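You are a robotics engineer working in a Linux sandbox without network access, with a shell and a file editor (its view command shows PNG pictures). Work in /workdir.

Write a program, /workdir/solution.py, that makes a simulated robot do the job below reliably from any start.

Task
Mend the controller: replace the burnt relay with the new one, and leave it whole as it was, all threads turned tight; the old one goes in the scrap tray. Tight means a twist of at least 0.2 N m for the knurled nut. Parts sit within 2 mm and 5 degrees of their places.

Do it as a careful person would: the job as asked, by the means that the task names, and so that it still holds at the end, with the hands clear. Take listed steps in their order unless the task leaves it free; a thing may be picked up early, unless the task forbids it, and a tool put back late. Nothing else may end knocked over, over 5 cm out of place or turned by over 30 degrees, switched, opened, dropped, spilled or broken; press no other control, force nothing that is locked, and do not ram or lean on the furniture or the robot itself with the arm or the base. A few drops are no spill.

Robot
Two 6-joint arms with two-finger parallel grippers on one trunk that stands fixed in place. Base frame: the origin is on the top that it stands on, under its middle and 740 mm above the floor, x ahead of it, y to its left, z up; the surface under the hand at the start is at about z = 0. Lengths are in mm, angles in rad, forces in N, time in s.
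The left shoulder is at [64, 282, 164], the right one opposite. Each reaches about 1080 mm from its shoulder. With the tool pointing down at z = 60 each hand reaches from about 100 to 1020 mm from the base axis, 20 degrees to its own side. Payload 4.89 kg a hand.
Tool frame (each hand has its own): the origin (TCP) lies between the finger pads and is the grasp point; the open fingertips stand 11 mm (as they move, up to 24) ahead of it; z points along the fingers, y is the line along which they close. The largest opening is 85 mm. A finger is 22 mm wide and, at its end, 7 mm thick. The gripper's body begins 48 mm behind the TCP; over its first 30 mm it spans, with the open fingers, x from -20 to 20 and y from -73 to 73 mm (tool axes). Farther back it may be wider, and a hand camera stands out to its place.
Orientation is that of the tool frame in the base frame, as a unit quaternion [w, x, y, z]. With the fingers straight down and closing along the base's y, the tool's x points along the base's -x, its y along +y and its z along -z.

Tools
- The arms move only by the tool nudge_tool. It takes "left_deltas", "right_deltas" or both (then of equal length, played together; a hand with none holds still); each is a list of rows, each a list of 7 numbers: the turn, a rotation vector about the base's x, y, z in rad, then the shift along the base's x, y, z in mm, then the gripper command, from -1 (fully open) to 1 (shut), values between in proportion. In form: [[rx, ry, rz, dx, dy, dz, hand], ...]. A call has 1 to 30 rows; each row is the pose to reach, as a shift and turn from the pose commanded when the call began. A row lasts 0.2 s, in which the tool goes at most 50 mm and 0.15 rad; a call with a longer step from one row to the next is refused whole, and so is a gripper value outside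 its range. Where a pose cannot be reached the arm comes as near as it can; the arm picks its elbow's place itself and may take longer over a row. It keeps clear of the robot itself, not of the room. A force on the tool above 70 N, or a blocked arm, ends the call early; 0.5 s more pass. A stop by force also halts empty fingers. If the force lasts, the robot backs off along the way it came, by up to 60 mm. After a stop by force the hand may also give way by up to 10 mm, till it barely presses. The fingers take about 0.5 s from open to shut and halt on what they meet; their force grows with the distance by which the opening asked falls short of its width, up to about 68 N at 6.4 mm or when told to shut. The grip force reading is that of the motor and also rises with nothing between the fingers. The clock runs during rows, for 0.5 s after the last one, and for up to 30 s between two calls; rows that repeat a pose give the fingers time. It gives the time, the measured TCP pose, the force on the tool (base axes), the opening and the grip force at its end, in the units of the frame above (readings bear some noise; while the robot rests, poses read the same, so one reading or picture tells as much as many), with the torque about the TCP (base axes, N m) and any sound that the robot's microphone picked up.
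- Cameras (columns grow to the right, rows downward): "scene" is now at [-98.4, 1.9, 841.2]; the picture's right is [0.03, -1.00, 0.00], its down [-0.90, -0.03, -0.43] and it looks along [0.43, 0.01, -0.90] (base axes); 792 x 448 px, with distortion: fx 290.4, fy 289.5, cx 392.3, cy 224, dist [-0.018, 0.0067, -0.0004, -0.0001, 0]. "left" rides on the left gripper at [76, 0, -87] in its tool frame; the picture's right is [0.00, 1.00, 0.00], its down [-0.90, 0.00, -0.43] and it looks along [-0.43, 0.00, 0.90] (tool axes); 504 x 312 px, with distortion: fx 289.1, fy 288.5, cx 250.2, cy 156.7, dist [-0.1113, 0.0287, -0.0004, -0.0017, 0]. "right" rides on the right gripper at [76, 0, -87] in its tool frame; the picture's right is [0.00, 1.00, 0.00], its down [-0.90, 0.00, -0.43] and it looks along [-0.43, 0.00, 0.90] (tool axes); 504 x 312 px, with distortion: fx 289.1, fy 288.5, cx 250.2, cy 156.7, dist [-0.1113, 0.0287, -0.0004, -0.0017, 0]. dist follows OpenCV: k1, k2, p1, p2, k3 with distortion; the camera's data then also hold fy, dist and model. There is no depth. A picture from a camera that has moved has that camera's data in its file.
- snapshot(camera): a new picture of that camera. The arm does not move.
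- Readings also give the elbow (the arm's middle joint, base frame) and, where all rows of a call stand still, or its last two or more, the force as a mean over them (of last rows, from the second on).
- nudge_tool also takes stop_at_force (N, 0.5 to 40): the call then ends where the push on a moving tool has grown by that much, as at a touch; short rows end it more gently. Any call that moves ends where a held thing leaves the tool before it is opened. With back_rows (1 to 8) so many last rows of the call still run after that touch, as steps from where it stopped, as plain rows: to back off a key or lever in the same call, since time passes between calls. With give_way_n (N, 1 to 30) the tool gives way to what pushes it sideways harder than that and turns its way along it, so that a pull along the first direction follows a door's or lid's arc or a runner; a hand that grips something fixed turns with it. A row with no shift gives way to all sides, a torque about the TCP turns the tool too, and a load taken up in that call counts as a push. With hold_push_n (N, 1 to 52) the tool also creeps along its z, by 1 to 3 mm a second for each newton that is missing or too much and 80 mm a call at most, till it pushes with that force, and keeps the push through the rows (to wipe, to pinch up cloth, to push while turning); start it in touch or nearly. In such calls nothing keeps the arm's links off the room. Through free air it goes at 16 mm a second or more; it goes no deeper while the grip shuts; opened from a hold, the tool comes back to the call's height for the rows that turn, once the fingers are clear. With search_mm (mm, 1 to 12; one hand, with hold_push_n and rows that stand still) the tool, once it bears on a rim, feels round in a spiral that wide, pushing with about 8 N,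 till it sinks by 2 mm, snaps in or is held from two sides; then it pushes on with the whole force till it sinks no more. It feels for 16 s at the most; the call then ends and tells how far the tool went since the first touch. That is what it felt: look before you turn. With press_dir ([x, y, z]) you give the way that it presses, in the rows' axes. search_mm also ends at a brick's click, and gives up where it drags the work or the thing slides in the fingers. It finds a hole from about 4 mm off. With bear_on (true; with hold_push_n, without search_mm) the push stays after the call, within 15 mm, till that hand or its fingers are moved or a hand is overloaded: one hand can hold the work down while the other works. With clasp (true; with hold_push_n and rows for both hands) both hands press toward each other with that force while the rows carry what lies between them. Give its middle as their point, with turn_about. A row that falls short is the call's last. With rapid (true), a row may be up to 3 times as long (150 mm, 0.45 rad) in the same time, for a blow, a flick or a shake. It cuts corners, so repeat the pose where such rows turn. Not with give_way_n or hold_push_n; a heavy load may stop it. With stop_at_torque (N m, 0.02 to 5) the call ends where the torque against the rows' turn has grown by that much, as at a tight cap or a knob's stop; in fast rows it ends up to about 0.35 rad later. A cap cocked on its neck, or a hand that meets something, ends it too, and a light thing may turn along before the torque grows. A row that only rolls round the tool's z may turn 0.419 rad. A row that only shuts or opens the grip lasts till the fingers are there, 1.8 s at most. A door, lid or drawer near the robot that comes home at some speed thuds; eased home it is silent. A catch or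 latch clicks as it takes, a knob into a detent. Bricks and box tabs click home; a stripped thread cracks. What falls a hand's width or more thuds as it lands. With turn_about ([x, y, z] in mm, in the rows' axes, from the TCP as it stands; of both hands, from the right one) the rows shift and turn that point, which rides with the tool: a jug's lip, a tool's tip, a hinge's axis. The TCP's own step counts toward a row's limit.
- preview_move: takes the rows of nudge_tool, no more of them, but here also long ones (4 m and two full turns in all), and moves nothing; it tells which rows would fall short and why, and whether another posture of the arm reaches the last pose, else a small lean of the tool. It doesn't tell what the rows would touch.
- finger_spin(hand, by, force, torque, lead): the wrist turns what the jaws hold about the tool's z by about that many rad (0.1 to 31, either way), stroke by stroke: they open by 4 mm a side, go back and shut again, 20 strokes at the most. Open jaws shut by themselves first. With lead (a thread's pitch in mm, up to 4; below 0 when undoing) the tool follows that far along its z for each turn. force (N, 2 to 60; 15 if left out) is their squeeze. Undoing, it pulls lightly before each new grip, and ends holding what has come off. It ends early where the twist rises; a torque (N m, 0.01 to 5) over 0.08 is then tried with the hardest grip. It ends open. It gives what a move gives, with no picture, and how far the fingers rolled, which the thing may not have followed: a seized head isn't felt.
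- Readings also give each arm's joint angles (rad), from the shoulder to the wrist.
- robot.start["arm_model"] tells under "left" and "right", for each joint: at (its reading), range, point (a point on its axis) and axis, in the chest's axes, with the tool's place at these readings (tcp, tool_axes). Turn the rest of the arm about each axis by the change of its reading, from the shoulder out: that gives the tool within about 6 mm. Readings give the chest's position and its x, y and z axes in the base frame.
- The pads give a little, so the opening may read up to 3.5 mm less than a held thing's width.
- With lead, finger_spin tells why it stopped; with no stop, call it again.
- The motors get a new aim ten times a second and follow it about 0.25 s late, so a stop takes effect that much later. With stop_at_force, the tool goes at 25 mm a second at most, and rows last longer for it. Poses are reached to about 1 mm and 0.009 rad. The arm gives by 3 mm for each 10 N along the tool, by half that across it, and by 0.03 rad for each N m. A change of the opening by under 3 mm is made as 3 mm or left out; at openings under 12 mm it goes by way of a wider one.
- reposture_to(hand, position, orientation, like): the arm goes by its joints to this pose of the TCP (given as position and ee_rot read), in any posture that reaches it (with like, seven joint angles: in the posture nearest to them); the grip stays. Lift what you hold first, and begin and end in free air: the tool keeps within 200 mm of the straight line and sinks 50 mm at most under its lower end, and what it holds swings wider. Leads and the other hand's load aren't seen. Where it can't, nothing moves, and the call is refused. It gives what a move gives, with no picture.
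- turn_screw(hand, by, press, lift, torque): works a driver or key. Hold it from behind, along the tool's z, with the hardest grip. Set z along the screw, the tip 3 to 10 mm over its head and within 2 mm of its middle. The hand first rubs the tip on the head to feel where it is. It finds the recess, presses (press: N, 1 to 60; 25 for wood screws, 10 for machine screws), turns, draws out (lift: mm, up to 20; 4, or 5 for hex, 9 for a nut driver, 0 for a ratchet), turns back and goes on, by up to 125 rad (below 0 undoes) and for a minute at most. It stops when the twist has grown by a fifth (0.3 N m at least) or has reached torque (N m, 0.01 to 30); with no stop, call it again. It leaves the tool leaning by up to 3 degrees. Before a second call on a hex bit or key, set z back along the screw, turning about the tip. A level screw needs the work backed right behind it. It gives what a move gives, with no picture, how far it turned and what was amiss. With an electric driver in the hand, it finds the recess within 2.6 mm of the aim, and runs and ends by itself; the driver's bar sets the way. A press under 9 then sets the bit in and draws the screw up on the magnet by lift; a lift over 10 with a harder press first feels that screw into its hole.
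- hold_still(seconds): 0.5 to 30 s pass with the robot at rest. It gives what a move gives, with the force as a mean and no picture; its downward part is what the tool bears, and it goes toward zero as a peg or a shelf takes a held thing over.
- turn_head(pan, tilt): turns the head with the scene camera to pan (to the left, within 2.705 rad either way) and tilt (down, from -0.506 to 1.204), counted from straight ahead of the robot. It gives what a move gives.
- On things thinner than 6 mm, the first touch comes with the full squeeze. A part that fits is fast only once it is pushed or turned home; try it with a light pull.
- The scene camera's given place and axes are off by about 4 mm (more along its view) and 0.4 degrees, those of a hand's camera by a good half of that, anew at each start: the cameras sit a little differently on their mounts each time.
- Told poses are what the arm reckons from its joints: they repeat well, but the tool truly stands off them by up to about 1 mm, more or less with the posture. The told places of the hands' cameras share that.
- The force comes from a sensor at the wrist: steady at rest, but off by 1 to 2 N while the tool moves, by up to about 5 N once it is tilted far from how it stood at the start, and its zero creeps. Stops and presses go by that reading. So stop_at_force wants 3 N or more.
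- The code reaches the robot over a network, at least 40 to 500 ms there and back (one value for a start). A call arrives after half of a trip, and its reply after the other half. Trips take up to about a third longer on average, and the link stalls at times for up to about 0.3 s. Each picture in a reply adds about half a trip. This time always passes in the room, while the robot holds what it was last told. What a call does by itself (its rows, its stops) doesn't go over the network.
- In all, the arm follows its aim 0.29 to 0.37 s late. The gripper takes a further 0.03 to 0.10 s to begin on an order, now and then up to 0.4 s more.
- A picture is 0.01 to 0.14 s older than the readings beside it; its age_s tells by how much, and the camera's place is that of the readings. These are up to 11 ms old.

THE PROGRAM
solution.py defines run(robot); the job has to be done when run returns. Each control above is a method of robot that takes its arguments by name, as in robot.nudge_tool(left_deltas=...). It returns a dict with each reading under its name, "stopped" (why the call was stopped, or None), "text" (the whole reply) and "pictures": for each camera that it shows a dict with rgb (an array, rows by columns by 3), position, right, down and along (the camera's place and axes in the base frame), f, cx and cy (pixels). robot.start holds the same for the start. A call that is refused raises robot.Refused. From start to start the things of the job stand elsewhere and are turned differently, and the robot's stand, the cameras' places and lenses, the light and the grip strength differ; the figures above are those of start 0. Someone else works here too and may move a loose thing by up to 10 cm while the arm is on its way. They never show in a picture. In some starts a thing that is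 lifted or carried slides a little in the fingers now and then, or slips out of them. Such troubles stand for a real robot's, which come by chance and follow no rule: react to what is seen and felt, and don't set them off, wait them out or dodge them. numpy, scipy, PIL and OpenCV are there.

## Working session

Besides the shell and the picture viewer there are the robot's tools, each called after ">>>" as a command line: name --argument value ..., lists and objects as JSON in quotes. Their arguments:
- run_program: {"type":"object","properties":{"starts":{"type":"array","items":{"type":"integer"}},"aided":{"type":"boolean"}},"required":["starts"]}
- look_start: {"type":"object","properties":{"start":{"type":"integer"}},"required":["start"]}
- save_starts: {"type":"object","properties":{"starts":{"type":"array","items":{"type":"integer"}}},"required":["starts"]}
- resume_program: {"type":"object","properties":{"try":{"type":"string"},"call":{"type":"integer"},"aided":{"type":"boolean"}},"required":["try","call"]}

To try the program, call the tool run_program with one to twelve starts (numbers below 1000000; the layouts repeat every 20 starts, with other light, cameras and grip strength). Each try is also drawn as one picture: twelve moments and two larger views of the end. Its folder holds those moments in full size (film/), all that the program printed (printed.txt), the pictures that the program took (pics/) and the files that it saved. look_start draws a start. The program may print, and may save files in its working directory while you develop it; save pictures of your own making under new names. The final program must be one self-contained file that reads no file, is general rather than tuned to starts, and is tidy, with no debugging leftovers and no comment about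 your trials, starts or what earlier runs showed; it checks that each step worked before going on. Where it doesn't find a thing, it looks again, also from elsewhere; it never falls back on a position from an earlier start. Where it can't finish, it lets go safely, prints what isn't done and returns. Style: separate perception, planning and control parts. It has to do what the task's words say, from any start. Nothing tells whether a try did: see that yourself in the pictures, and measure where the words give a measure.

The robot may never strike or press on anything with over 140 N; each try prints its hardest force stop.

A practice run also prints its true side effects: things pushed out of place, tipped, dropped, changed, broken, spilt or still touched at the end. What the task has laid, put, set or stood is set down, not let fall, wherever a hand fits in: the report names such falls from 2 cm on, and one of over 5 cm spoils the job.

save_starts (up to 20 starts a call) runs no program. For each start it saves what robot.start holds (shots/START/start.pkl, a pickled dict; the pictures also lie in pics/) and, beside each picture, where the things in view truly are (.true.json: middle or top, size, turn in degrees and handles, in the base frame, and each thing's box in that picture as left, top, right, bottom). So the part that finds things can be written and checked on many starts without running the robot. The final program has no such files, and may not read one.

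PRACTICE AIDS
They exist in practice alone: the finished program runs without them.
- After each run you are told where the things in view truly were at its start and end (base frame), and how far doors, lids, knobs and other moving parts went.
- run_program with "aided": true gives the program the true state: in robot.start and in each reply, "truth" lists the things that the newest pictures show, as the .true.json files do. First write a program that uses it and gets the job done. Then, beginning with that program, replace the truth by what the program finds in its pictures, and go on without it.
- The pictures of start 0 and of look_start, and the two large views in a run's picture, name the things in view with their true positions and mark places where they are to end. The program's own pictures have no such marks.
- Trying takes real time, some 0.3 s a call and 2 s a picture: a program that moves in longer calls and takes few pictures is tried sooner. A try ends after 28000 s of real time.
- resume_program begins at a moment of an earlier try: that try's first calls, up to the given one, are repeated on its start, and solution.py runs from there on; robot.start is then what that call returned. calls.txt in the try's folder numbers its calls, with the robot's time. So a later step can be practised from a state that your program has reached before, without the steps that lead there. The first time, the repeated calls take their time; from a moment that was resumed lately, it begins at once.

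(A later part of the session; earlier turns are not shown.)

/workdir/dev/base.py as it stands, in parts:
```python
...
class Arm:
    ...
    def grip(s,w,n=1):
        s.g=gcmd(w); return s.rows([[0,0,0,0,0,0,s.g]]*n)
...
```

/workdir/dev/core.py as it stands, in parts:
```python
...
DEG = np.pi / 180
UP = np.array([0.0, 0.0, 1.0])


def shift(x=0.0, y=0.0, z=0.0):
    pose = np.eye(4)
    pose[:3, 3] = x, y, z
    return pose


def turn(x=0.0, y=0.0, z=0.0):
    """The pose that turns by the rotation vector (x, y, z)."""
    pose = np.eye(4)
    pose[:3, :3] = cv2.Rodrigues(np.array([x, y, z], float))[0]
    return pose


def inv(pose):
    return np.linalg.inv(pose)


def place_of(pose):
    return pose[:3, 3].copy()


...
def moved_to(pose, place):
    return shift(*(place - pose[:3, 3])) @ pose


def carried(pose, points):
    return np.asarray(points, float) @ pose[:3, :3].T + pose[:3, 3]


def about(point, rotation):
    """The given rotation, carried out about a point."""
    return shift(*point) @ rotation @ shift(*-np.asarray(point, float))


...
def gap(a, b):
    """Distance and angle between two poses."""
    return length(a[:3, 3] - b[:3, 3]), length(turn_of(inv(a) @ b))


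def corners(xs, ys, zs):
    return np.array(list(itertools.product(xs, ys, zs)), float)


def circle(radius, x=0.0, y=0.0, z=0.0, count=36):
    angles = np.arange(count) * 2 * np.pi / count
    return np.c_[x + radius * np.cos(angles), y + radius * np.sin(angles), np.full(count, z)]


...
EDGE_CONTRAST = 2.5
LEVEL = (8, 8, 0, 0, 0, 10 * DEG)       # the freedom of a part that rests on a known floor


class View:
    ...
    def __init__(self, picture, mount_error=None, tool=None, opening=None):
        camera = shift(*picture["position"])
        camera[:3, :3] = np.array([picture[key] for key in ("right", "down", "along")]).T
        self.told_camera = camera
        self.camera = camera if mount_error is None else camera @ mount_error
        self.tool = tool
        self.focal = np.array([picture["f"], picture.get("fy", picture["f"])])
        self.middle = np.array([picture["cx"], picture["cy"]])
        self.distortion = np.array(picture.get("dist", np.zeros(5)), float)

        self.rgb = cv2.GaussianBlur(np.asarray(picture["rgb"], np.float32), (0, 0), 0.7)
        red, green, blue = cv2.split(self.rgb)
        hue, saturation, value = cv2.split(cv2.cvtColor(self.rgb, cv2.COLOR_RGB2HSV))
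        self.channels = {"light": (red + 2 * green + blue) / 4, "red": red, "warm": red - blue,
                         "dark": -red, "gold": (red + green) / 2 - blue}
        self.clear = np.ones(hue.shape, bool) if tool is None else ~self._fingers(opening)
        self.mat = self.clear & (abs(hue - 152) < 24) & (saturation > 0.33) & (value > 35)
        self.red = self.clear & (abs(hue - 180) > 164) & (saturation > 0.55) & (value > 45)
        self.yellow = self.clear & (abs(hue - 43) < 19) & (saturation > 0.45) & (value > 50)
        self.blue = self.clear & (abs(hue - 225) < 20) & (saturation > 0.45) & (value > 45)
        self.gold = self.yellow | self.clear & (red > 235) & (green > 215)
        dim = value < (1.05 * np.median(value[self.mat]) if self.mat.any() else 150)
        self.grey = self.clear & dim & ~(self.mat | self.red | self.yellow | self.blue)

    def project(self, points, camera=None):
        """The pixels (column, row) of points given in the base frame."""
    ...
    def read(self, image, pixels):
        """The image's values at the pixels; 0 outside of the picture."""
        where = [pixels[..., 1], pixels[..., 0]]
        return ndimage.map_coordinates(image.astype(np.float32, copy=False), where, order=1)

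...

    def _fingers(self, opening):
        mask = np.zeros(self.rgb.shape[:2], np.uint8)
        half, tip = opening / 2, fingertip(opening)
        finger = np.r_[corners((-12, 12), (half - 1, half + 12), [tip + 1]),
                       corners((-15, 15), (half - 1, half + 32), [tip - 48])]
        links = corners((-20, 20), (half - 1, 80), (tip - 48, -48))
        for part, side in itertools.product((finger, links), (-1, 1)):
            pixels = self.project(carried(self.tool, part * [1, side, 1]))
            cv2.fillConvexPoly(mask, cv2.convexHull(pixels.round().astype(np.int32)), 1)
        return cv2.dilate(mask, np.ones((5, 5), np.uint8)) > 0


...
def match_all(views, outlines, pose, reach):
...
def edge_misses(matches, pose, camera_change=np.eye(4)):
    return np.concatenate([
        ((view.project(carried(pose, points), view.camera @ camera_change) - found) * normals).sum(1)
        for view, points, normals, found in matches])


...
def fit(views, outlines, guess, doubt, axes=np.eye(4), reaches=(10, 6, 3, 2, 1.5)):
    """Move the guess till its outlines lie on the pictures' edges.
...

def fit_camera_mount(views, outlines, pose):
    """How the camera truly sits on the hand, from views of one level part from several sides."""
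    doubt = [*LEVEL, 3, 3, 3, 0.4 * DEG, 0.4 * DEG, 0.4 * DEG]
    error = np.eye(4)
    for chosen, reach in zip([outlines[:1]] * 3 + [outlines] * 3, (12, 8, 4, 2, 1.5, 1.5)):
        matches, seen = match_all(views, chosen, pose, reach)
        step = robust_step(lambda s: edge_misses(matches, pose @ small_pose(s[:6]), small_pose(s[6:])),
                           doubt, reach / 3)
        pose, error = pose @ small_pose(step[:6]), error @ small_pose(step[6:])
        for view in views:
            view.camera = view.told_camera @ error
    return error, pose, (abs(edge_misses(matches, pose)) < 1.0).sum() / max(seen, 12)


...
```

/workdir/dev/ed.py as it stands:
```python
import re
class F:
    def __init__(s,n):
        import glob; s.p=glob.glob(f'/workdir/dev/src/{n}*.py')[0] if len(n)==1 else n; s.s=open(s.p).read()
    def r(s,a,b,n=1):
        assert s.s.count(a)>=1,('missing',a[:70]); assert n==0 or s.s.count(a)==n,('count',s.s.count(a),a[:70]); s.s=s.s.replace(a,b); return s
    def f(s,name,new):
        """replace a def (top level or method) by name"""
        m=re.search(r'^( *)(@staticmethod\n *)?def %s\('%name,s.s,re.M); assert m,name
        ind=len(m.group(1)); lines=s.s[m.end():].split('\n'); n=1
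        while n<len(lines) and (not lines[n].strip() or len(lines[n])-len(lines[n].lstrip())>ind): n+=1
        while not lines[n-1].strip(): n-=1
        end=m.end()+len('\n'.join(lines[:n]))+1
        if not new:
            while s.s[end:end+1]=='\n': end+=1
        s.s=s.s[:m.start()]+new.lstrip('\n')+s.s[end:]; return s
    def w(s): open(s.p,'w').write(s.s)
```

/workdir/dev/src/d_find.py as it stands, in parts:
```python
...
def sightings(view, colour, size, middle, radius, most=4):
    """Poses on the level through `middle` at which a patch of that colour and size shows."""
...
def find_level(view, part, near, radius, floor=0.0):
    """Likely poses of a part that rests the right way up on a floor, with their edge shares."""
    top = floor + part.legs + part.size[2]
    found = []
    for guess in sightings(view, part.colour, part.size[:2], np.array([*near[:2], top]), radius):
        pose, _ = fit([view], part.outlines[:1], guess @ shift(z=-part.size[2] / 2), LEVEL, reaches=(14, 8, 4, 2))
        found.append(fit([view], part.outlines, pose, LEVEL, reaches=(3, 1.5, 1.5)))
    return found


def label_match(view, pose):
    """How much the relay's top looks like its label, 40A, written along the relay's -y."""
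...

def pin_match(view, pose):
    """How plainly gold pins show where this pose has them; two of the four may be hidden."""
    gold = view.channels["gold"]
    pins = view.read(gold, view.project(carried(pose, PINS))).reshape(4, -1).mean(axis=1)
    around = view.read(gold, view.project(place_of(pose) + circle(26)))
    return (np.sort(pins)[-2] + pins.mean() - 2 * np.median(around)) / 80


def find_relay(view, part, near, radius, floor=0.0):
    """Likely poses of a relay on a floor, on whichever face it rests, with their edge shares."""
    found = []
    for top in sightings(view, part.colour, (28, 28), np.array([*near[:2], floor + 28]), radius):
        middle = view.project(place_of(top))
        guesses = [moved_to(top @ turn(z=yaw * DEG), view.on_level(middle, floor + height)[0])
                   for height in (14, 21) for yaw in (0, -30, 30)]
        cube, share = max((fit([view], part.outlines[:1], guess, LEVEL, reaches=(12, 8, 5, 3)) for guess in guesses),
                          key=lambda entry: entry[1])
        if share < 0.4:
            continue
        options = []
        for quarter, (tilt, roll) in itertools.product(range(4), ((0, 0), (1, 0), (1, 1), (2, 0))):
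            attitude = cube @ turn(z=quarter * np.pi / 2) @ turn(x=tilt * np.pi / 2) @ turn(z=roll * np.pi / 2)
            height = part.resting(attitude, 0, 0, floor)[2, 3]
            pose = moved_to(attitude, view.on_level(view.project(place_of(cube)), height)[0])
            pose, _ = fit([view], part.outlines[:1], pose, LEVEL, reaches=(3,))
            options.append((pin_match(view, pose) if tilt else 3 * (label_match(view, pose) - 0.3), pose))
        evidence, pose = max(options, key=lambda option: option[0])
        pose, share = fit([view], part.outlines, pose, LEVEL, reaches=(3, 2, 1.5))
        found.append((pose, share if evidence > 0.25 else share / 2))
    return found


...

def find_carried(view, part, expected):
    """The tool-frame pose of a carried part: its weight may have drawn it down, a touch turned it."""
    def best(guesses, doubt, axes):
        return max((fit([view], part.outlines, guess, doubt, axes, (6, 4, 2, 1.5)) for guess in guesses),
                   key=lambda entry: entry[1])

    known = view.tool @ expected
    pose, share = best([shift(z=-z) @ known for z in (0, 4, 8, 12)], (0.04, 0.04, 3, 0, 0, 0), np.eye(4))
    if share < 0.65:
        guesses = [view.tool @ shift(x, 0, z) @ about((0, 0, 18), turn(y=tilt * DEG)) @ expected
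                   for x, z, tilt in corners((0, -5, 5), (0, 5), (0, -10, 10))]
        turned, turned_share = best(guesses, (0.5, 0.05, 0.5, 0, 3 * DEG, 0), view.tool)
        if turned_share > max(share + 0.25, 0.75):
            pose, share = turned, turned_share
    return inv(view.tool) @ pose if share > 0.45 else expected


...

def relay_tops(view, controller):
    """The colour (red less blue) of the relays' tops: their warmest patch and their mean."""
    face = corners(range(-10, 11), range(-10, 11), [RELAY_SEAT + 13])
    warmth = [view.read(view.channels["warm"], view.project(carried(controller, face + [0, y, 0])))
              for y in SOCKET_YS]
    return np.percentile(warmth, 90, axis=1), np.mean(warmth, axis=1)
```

View /workdir/dev/out.png

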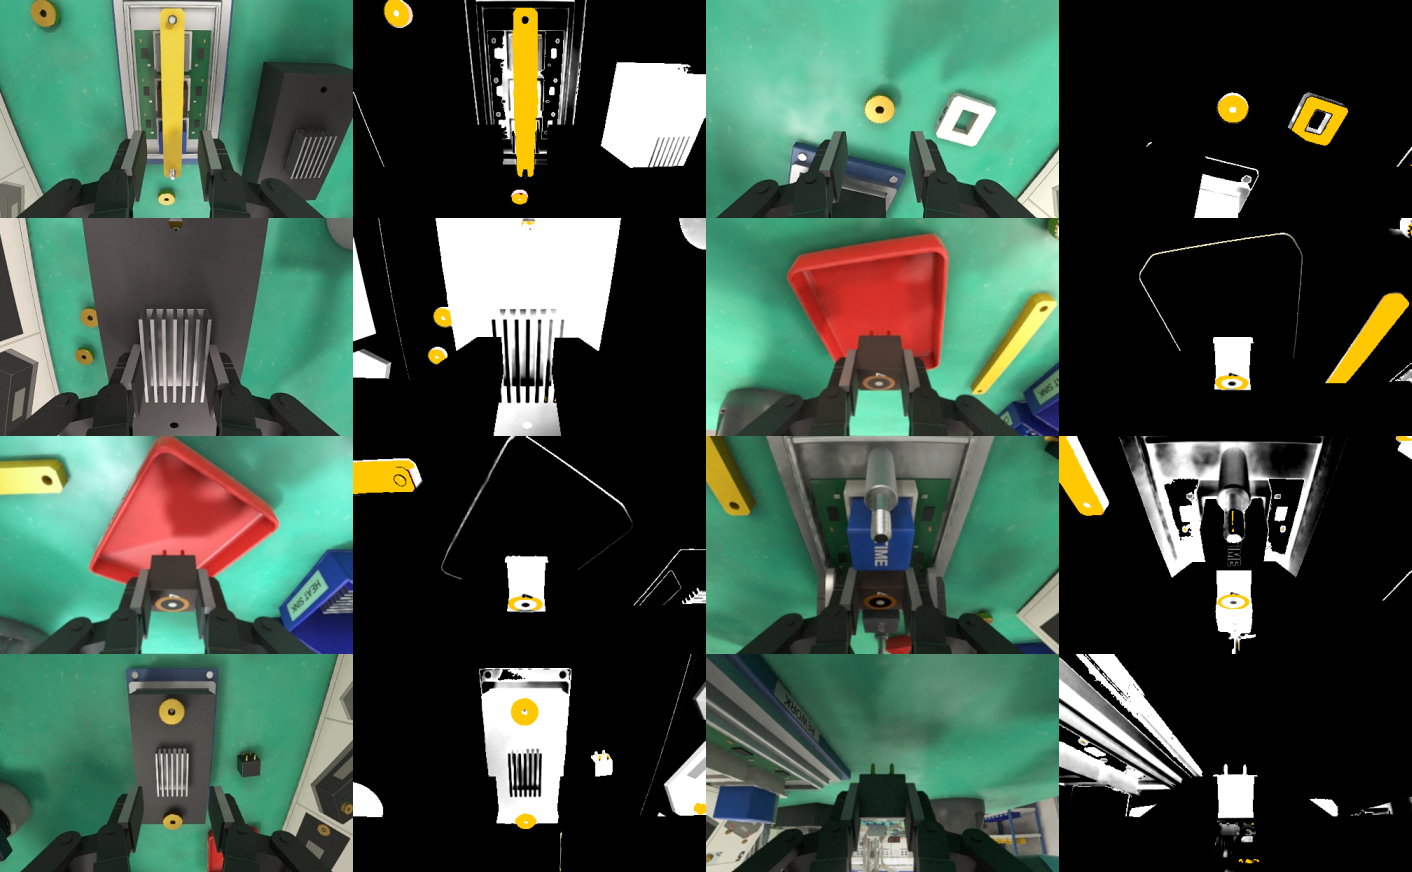

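```bash
cd /workdir/dev && cp -r src src_024 && grep -h "press_home" ../runs/024_start{0,5,19}/log.txt | sed -E 's/ +/ /g' | cut -c1-130 | tail -22; cat > src/b_parts.py <<'E'
# ======================================================================================
# The parts
# ======================================================================================
# A part's frame lies in the middle of its body, with y along its length and z up.
# The controller's frame lies on the bench under its middle.

STUD_YS, STUD_TOP = (72.0, -72.0), 78.0
SOCKET_YS = (-44.0, 0.0, 44.0)
BOARD_Z = 23.6
RELAY_SEAT, BAR_SEAT, LID_SEAT, NUT_SEAT = 45.0, 63.0, 46.5, 78.0
THREAD_PITCH = 1.0
TRAY_FLOOR = 4.0


@dataclass
class Outline:
    """The convex outline of some points of a part, to be laid on a picture's edges."""
    points: np.ndarray
    channel: str = None         # in which the inside is lighter; None takes any change of colour
    facing: np.ndarray = None   # of a flat face that is seen from this side only
    lowest: float = -np.inf     # what lies lower on the part is left out


@dataclass
class Grip:
    """A way to hold a part."""
    axis: np.ndarray            # along which the fingers close
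    width: float
    bite: float                 # how far the fingertips go past the spot
    spot: tuple = (0, 0, 0)
    play: float = 0.0           # how far the spot may be moved along the part's length


@dataclass(eq=False)
class Part:
    name: str
    size: tuple
    colour: str
    outlines: list              # as seen from above; the first one frames the whole top
    shell: list = ()            # as seen from any side; the first one is the silhouette
    grips: list = ()            # the usual one first
    tops: np.ndarray = (UP,)    # the faces that may be up when it is laid aside
    legs: float = 0.0           # what stands out below the body
    hole_mouth: float = 0.0     # height over the middle at which a stud enters it
    bulk: list = ()             # boxes that it fills, if not just its body
    pose: np.ndarray = None
    fitted: bool = True         # sits in the controller
    fallen: bool = False        # may lie anywhere and anyhow

    def box(self):
        x, y, z = np.array(self.size) / 2
        return (-x, x), (-y, y), (-z - self.legs, z)

    def grip_of(self, tool):
        """The grip that a tool at this pose has."""
        return max(self.grips, key=lambda grip: abs(tool[:3, 1] @ self.pose[:3, :3] @ grip.axis))

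    def lowest(self, pose):
        return carried(pose, corners(*self.box()))[:, 2].min()

    def resting(self, attitude, x, y, floor=0.0):
        """The part's pose when it rests on a floor, turned like `attitude`."""
        return shift(z=floor - self.lowest(attitude)) @ moved_to(attitude, (x, y, attitude[2, 3]))


def solid(points, faces=SIDES):
    """The outlines of a convex body: its silhouette and its flat faces."""
    return [Outline(points), *(Outline(points[points @ n > (points @ n).max() - 0.1], facing=n) for n in faces)]


def holes(ys, *zs):
    return [Outline(circle(3.4, y=y, z=z, count=20), facing=UP * np.sign(z)) for y in ys for z in zs]


def make_nut():
    top, bottom = circle(13.1, z=7), circle(13.1, z=-7)
    return Part("nut", (26, 26, 14), "gold", [Outline(top, "red"), *holes([0], 7)],
                shell=solid(np.r_[top, bottom], (UP, -UP)) + holes([0], 7, -7), tops=(UP, -UP),
                grips=[*(Grip(axis, 25.5, 5) for axis in circle(1, count=12)[:6]), Grip(UP, 14, 2)])


def make_lid():
    body = corners((-46.3, 46.3), (-88.4, 88.4), (-24.5, 24.5))
    marks = [Outline(corners((x - 1, x + 1), (-28, 28), [42.5]), "light", UP) for x in np.linspace(-17, 17, 7)]
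    marks += holes(STUD_YS, 24.5)
    return Part("lid", (92, 176, 49), "grey", [Outline(body, lowest=24.4), *marks], shell=solid(body) + marks,
                grips=[Grip(SIDES[0], 36, 6, (0, 0, 33.5), 15), Grip(UP, 49, -28, play=45)], hole_mouth=21.5,
                bulk=[((-46, 46), (-88, 88), (-24.5, 24.5)), ((-18, 18), (-28, 28), (24.5, 42.5))])


def make_bar():
    prism = np.r_[corners((-9.1, 9.1), (-77, 77), (-5, 5)), corners((-6, 6), (-80, 80), (-5, 5))]
    return Part("bar", (18, 160, 10), "yellow", [Outline(prism, "warm"), *holes(STUD_YS, 5)],
                shell=solid(prism, (UP, -UP)) + holes(STUD_YS, 5, -5), tops=(UP, -UP),
                grips=[Grip(SIDES[0], 18, 3.5, play=45), Grip(UP, 10, 1, play=45)], hole_mouth=-5)


def make_relay(name):
    body = solid(corners((-13.7, 13.7), (-13.7, 13.7), (-12.8, 12.8)))
    return Part(name, (28, 28, 26), "grey", body, shell=body, tops=SIDES, legs=8,
                grips=[Grip(SIDES[0], 28, 3), Grip(SIDES[1], 28, 3)])


def make_tray():
    walls = [((x, x), (-62, 62), (-11, 11)) for x in (-47, 47)] + [((-48, 48), (y, y), (-11, 11)) for y in (-61, 61)]
    return Part("tray", (96, 124, 22), "red", [Outline(corners((-48, 48), (-62, 62), (-11, 11)), "warm")],
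                bulk=[((-48, 48), (-62, 62), (-11, TRAY_FLOOR - 11)), *walls])


CLOSED = ([Outline(o.points + [0, 0, LID_SEAT], o.channel, lowest=o.lowest + LID_SEAT)
           for o in make_lid().outlines[:-2]]
          + [Outline(circle(13.1, y=y, z=NUT_SEAT + 7), "red") for y in STUD_YS])
BOARD = [Outline(corners((-37, 37), (-62, 62), [BOARD_Z]), "dark")]
PINS = corners((-6, 6), (-9, 9), (-17, -18.5, -20))
OPEN_CONTROLLER = [((-62, 62), (-112, 112), (0, 10)), ((-56, 56), (-98, 98), (0, 26)), ((-19, 19), (-64, 64), (0, 40)),
                   *(((-14, 14), (y - 14, y + 14), (0, RELAY_SEAT + 13)) for y in SOCKET_YS),
                   *(((-6, 6), (y - 6, y + 6), (0, STUD_TOP)) for y in STUD_YS)]


def fingertip(opening):
    """How far the fingertips stand ahead of the TCP."""
    return np.interp(opening, (0, 14, 28, 40, 60, 73, 85), (24.2, 24.2, 23.6, 22.5, 19, 15.5, 11))


E
python3 - <<'E'
from ed import F
F('a').r("UP = np.array([0.0, 0.0, 1.0])\n","UP = np.array([0.0, 0.0, 1.0])\nSIDES = np.r_[np.eye(3), -np.eye(3)]\n").w()
F('c').r('''        dim = value < (1.05 * np.median(value[self.mat]) if self.mat.any() else 150)
        self.grey = self.clear & dim & ~(self.mat | self.red | self.yellow | self.blue)
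''','''        lightness = value / (np.median(value[self.mat]) if self.mat.any() else 150)
        self.grey = self.clear & (lightness < 1.05) & ~(self.mat | self.red | self.yellow | self.blue)
        # the sides of yellow and gold parts mirror the mat, but stay short of blue
        brass = self.yellow | (blue < green / 2 - 4) & (red < 1.6 * green)
        self.likeness = {"yellow": 1.0 * brass, "gold": np.maximum(brass, 0.6 * self.gold),
                         "grey": self.grey * np.clip(2.2 - 2 * lightness, 0, 1)}
''').r('''def fit_camera_mount''','''def best_fit(views, outlines, guesses, doubt, **options):
    return max((fit(views, outlines, guess, doubt, **options) for guess in guesses), key=lambda entry: entry[1])


def fit_camera_mount''').r('''LEVEL = (8, 8, 0, 0, 0, 10 * DEG)       # the freedom of a part that rests on a known floor
''','''LEVEL = (8, 8, 0, 0, 0, 10 * DEG)       # the freedom of a part that rests on a known floor
ANYHOW = (4, 4, 4, 10 * DEG, 10 * DEG, 10 * DEG)
''').r('''            pixels = self.project(carried(self.tool, part * [1, side, 1]))
            cv2.fillConvexPoly(mask, cv2.convexHull(pixels.round().astype(np.int32)), 1)
''','''            mask |= self.silhouette(carried(self.tool, part * [1, side, 1]))
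''').r('''    def _fingers(self''','''    def silhouette(self, points):
        """The mask of what the convex body with these corners covers."""
        ring = cv2.convexHull(self.project(points).round().astype(np.int32))
        return cv2.fillConvexPoly(np.zeros(self.rgb.shape[:2], np.uint8), ring, 1)

    def _fingers(self''').w()
F('d').r('''        found.append(fit([view], part.outlines, pose, LEVEL, reaches=(3, 1.5, 1.5)))
''','''        slid = [pose @ shift(y=y * part.size[1] / 60) for y in (0, -1, 1, -2, 2, -3, 3)]
        found.append(best_fit([view], part.outlines, slid, LEVEL, reaches=(3, 2, 1.5)))
''').r('''        cube, share = max((fit([view], part.outlines[:1], guess, LEVEL, reaches=(12, 8, 5, 3)) for guess in guesses),
                          key=lambda entry: entry[1])
''','''        cube, share = best_fit([view], part.outlines[:1], guesses, LEVEL, reaches=(12, 8, 5, 3))
''').r('''pin_match(view, pose) if tilt else 3 * (label_match(view, pose) - 0.3), pose))''','''pin_match(view, pose) if tilt else top_match(view, pose), pose))''').r('''def pin_match(''','''def top_warmth(view, pose):
    """Red less blue, all over a relay's top."""
    top = corners(range(-10, 11), range(-10, 11), [13])
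    return view.read(view.channels["warm"], view.project(carried(pose, top)))


def scorch(view, pose):
    """How plainly a relay's top shows the orange ring of a burn."""
    return np.percentile(top_warmth(view, pose), 90) / 80


def top_match(view, pose):
    return max(3 * (label_match(view, pose) - 0.3), scorch(view, pose) - 0.4)


def pin_match(''').f('relay_tops','').f('hints','''
def colour_fits(views, masks, part, near, radius):
    """Poses of any tilt in which the part's body shows its colour from all sides, the best first."""
    def fill(points):
        return np.mean([view.read(mask, view.project(points)) for view, mask in zip(views, masks)], axis=0)

    random = np.random.default_rng(0)
    hull = part.shell[0].points
    first, second = hull[random.integers(len(hull), size=(2, 48))]
    probes = 0.92 * (first + (second - first) * random.uniform(-0.4, 0.5, (48, 1)).clip(0))
    steps = np.arange(-radius, radius, 5)
    grid = corners(near[0] + steps, near[1] + steps, range(5, 115, 5))
    odds = fill(grid) ** 6 + 1e-9
    places = random.choice(grid, 600, p=odds / odds.sum())
    turns = Rotation.from_quat(random.normal(size=(len(places), 4))).as_matrix()
    scores = np.full(len(places), -np.inf)
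    for spread in np.geomspace(0.8, 0.04, 70):
        new_places = places + random.normal(size=places.shape) * spread * max(part.size) / 6
        new_turns = Rotation.from_rotvec(random.normal(size=places.shape) * spread).as_matrix() @ turns
        points = new_places[:, None] + probes @ new_turns.transpose(0, 2, 1)
        new_scores = fill(points).mean(axis=1) + 0.02 * points[..., 2].min(axis=1).clip(None, 0)
        better = new_scores > scores
        places[better], turns[better], scores[better] = new_places[better], new_turns[better], new_scores[better]
        kept = np.argsort(-scores)[:max(len(scores) - 8, 150)]
        places, turns, scores = places[kept], turns[kept], scores[kept]
    return [(shift(*place) @ turn(*Rotation.from_matrix(matrix).as_rotvec()), score)
            for place, matrix, score in zip(places, turns, scores)]


def right_way_round(views, part, pose):
    """Of the poses that fill the same room, the one that pins or fins speak for, else the likeliest."""
    def evidence(twin):
        upright = 0.1 * twin[2, 2] + 0.01 * twin[:3, 1] @ part.pose[:3, 1]
        if part.legs:
            return upright + np.sort([pin_match(view, twin) for view in views])[-2:].mean()
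        matches, seen = match_all(views, part.outlines[1:], twin, 2)
        return upright + (len(part.tops) == 1) * (len(edge_misses(matches, twin)) - seen / 2) / 50

    turns = [turn(*vector) for vector in Rotation.create_group("O").as_rotvec()]
    return max((pose @ t for t in turns if np.allclose(abs(carried(t, part.size)), part.size, atol=3)), key=evidence)


def find_anyhow(views, part, near, radius, others):
    """The pose of a part that may lie at any height and tilt, from views from several sides, or None."""
    masks = [view.likeness[part.colour].astype(np.float32) for view in views]
    for view, mask in zip(views, masks):
        for other in others:
            mask *= 1 - 0.6 * view.silhouette(carried(other.pose, corners(*other.box())))
        mask[~view.clear] = 0.4
    guesses = []
    for pose, score in colour_fits(views, masks, part, near, radius):
        if score > 0.45 and len(guesses) < 16 and sum(gap(pose, other)[0] < 15 for other in guesses) < 8:
            guesses.append(pose)
    if not guesses:
        return None
    body = [outline for outline in part.shell if not outline.channel]
    pose, _ = best_fit(views, body, guesses, ANYHOW, reaches=(8, 5, 3, 2, 1.5))
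    pose, share = fit(views, part.shell, right_way_round(views, part, pose), ANYHOW, reaches=(2, 1.5))
    return pose if share > 0.55 else None


def hints(view, part, near, radius):
    """Places on the mat where a far view shows something of the part's colour and size."""
    side = min(part.size), max(part.size)
    tops = sightings(view, part.colour, side, np.array([*near[:2], part.size[2]]), radius, most=60)
    around = [view.share(view.mat, carried(top, circle(max(part.size) / 2 + 22))) for top in tops]
    return [place_of(tops[n]) for n in np.argsort(around)[::-1][:3] if around[n] > 0.6]
''').f('find_carried','''
def find_carried(view, part, expected):
    """The tool-frame pose of a carried part: its weight may have drawn it down, a touch turned it."""
    best = partial(best_fit, [view], part.outlines, reaches=(6, 4, 2, 1.5))
    pose, share = best([shift(z=-z) @ view.tool @ expected for z in (0, 4, 8, 12)], (0.04, 0.04, 3, 0, 0, 0))
    if share < 0.65:
        guesses = [view.tool @ shift(x, 0, z) @ about((0, 0, 18), turn(y=tilt * DEG)) @ expected
                   for x, z, tilt in corners((0, -5, 5), (0, 5), (0, -10, 10))]
        turned, turned_share = best(guesses, (0.5, 0.05, 0.5, 0, 3 * DEG, 0), axes=view.tool)
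        if turned_share > max(share + 0.25, 0.75):
            pose, share = turned, turned_share
    return inv(view.tool) @ pose if share > 0.45 else expected
''').w()
E
tail -12 src/d_find.py
```

```text
C 439.6 press_home<plug_in_new_relay l [271.3 58.4 65.9] e [ 0.1 0. -2. ] F [-1.7 2. -3.6] w 28.1 
C 441.4 press_home<plug_in_new_relay l [271.3 58.4 65.9] e [0.1 0. 0. ] F [-0.1 3.4 1.1] w 28.1 
C 425.5 feel<press_home<plug_in_new_relay l [220.5 60.1 72.2] e [0. 0. 0.] F [ 0.2 0.1 -0.4] w 28.1 stopped in row 10 (left hand):
C 427.0 press_home<plug_in_new_relay l [220.5 60.1 72.2] e [0. 0. 2.5] F [-0.9 1.6 6.3] w 28.1 
C 428.5 press_home<plug_in_new_relay l [220.5 60.1 71.7] e [0. 0. 4.5] F [-2.1 2.2 11.2] w 28.1 
C 430.0 press_home<plug_in_new_relay l [220.6 60.1 70.7] e [0.1 0. 6. ] F [-3. 3.5 15.8] w 28.1 
C 431.5 press_home<plug_in_new_relay l [220.6 60. 69.7] e [ 0.1 -0.1 7.5] F [-3.7 4.1 20.9] w 28.1 
C 433.0 press_home<plug_in_new_relay l [220.6 60. 68.1] e [ 0.1 -0.1 8.4] F [-3.5 4.2 21.5] w 28.1 
C 434.5 press_home<plug_in_new_relay l [220.5 60.1 65.9] e [0. 0. 8.7] F [-2.7 5.8 25.7] w 28.1 heard: snap
C 436.2 press_home<plug_in_new_relay l [220.4 60.1 65.9] e [-0.1 0. -2. ] F [ 0. -0.6 -6.2] w 28.1 
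C 437.9 press_home<plug_in_new_relay l [220.4 60.1 65.9] e [-0.1 0. 0. ] F [-0.6 0.7 -0.1] w 28.1 
C 389.6 feel<press_home<plug_in_new_relay l [320.9 109.2 73.3] e [0. 0. 0.] F [ 1.1 -0.9 -1.6] w 28.0 stopped in row 8 (left hand)
C 391.1 press_home<plug_in_new_relay l [320.9 109.2 73. ] e [0. 0. 2.2] F [-0.3 0.1 4.4] w 28.0 
C 392.6 press_home<plug_in_new_relay l [320.8 108.9 72. ] e [-0.1 -0.3 3.7] F [-1.7 0.6 7.8] w 28.0 
C 394.0 press_home<plug_in_new_relay l [320.8 108.9 71.7] e [-0.1 -0.3 5.9] F [-3.3 1.3 13.5] w 28.0 
C 395.5 press_home<plug_in_new_relay l [321.2 109. 71.5] e [ 0.3 -0.2 8.2] F [-4.3 2.2 19.2] w 28.0 
C 396.9 press_home<plug_in_new_relay l [321.1 109. 70.3] e [ 0.2 -0.2 9.5] F [-4.9 2.8 23.2] w 28.0 
C 398.4 press_home<plug_in_new_relay l [321.2 108.9 69.8] e [ 0.3 -0.3 11.5] F [-6. 3.7 28.8] w 28.0 
C 399.9 press_home<plug_in_new_relay l [321.2 108.9 69.1] e [ 0.3 -0.3 13.3] F [-6.9 4.8 34. ] w 28.0 
C 401.3 press_home<plug_in_new_relay l [321.1 108.9 65.6] e [ 0.2 -0.3 12.3] F [-6.3 4. 27.6] w 28.0 heard: snap
C 403.0 press_home<plug_in_new_relay l [321.1 108.9 66.3] e [ 0. 0. -1.3] F [ 0.5 -0.7 -7.9] w 28.0 
C 404.7 press_home<plug_in_new_relay l [321.1 108.9 65.4] e [ 0. 0. -0.2] F [ 0.6 0.1 -5. ] w 28.0 
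                   for x, z, tilt in corners((0, -5, 5), (0, 5), (0, -10, 10))]
        turned, turned_share = best(guesses, (0.5, 0.05, 0.5, 0, 3 * DEG, 0), axes=view.tool)
        if turned_share > max(share + 0.25, 0.75):
            pose, share = turned, turned_share
    return inv(view.tool) @ pose if share > 0.45 else expected


def sees_tray(view, tray):
    """Whether red floor shows all round the place where the tray's middle is believed to be."""
    return view.share(view.red, carried(tray.pose, circle(38, z=TRAY_FLOOR - tray.size[2] / 2))) > 0.75
```

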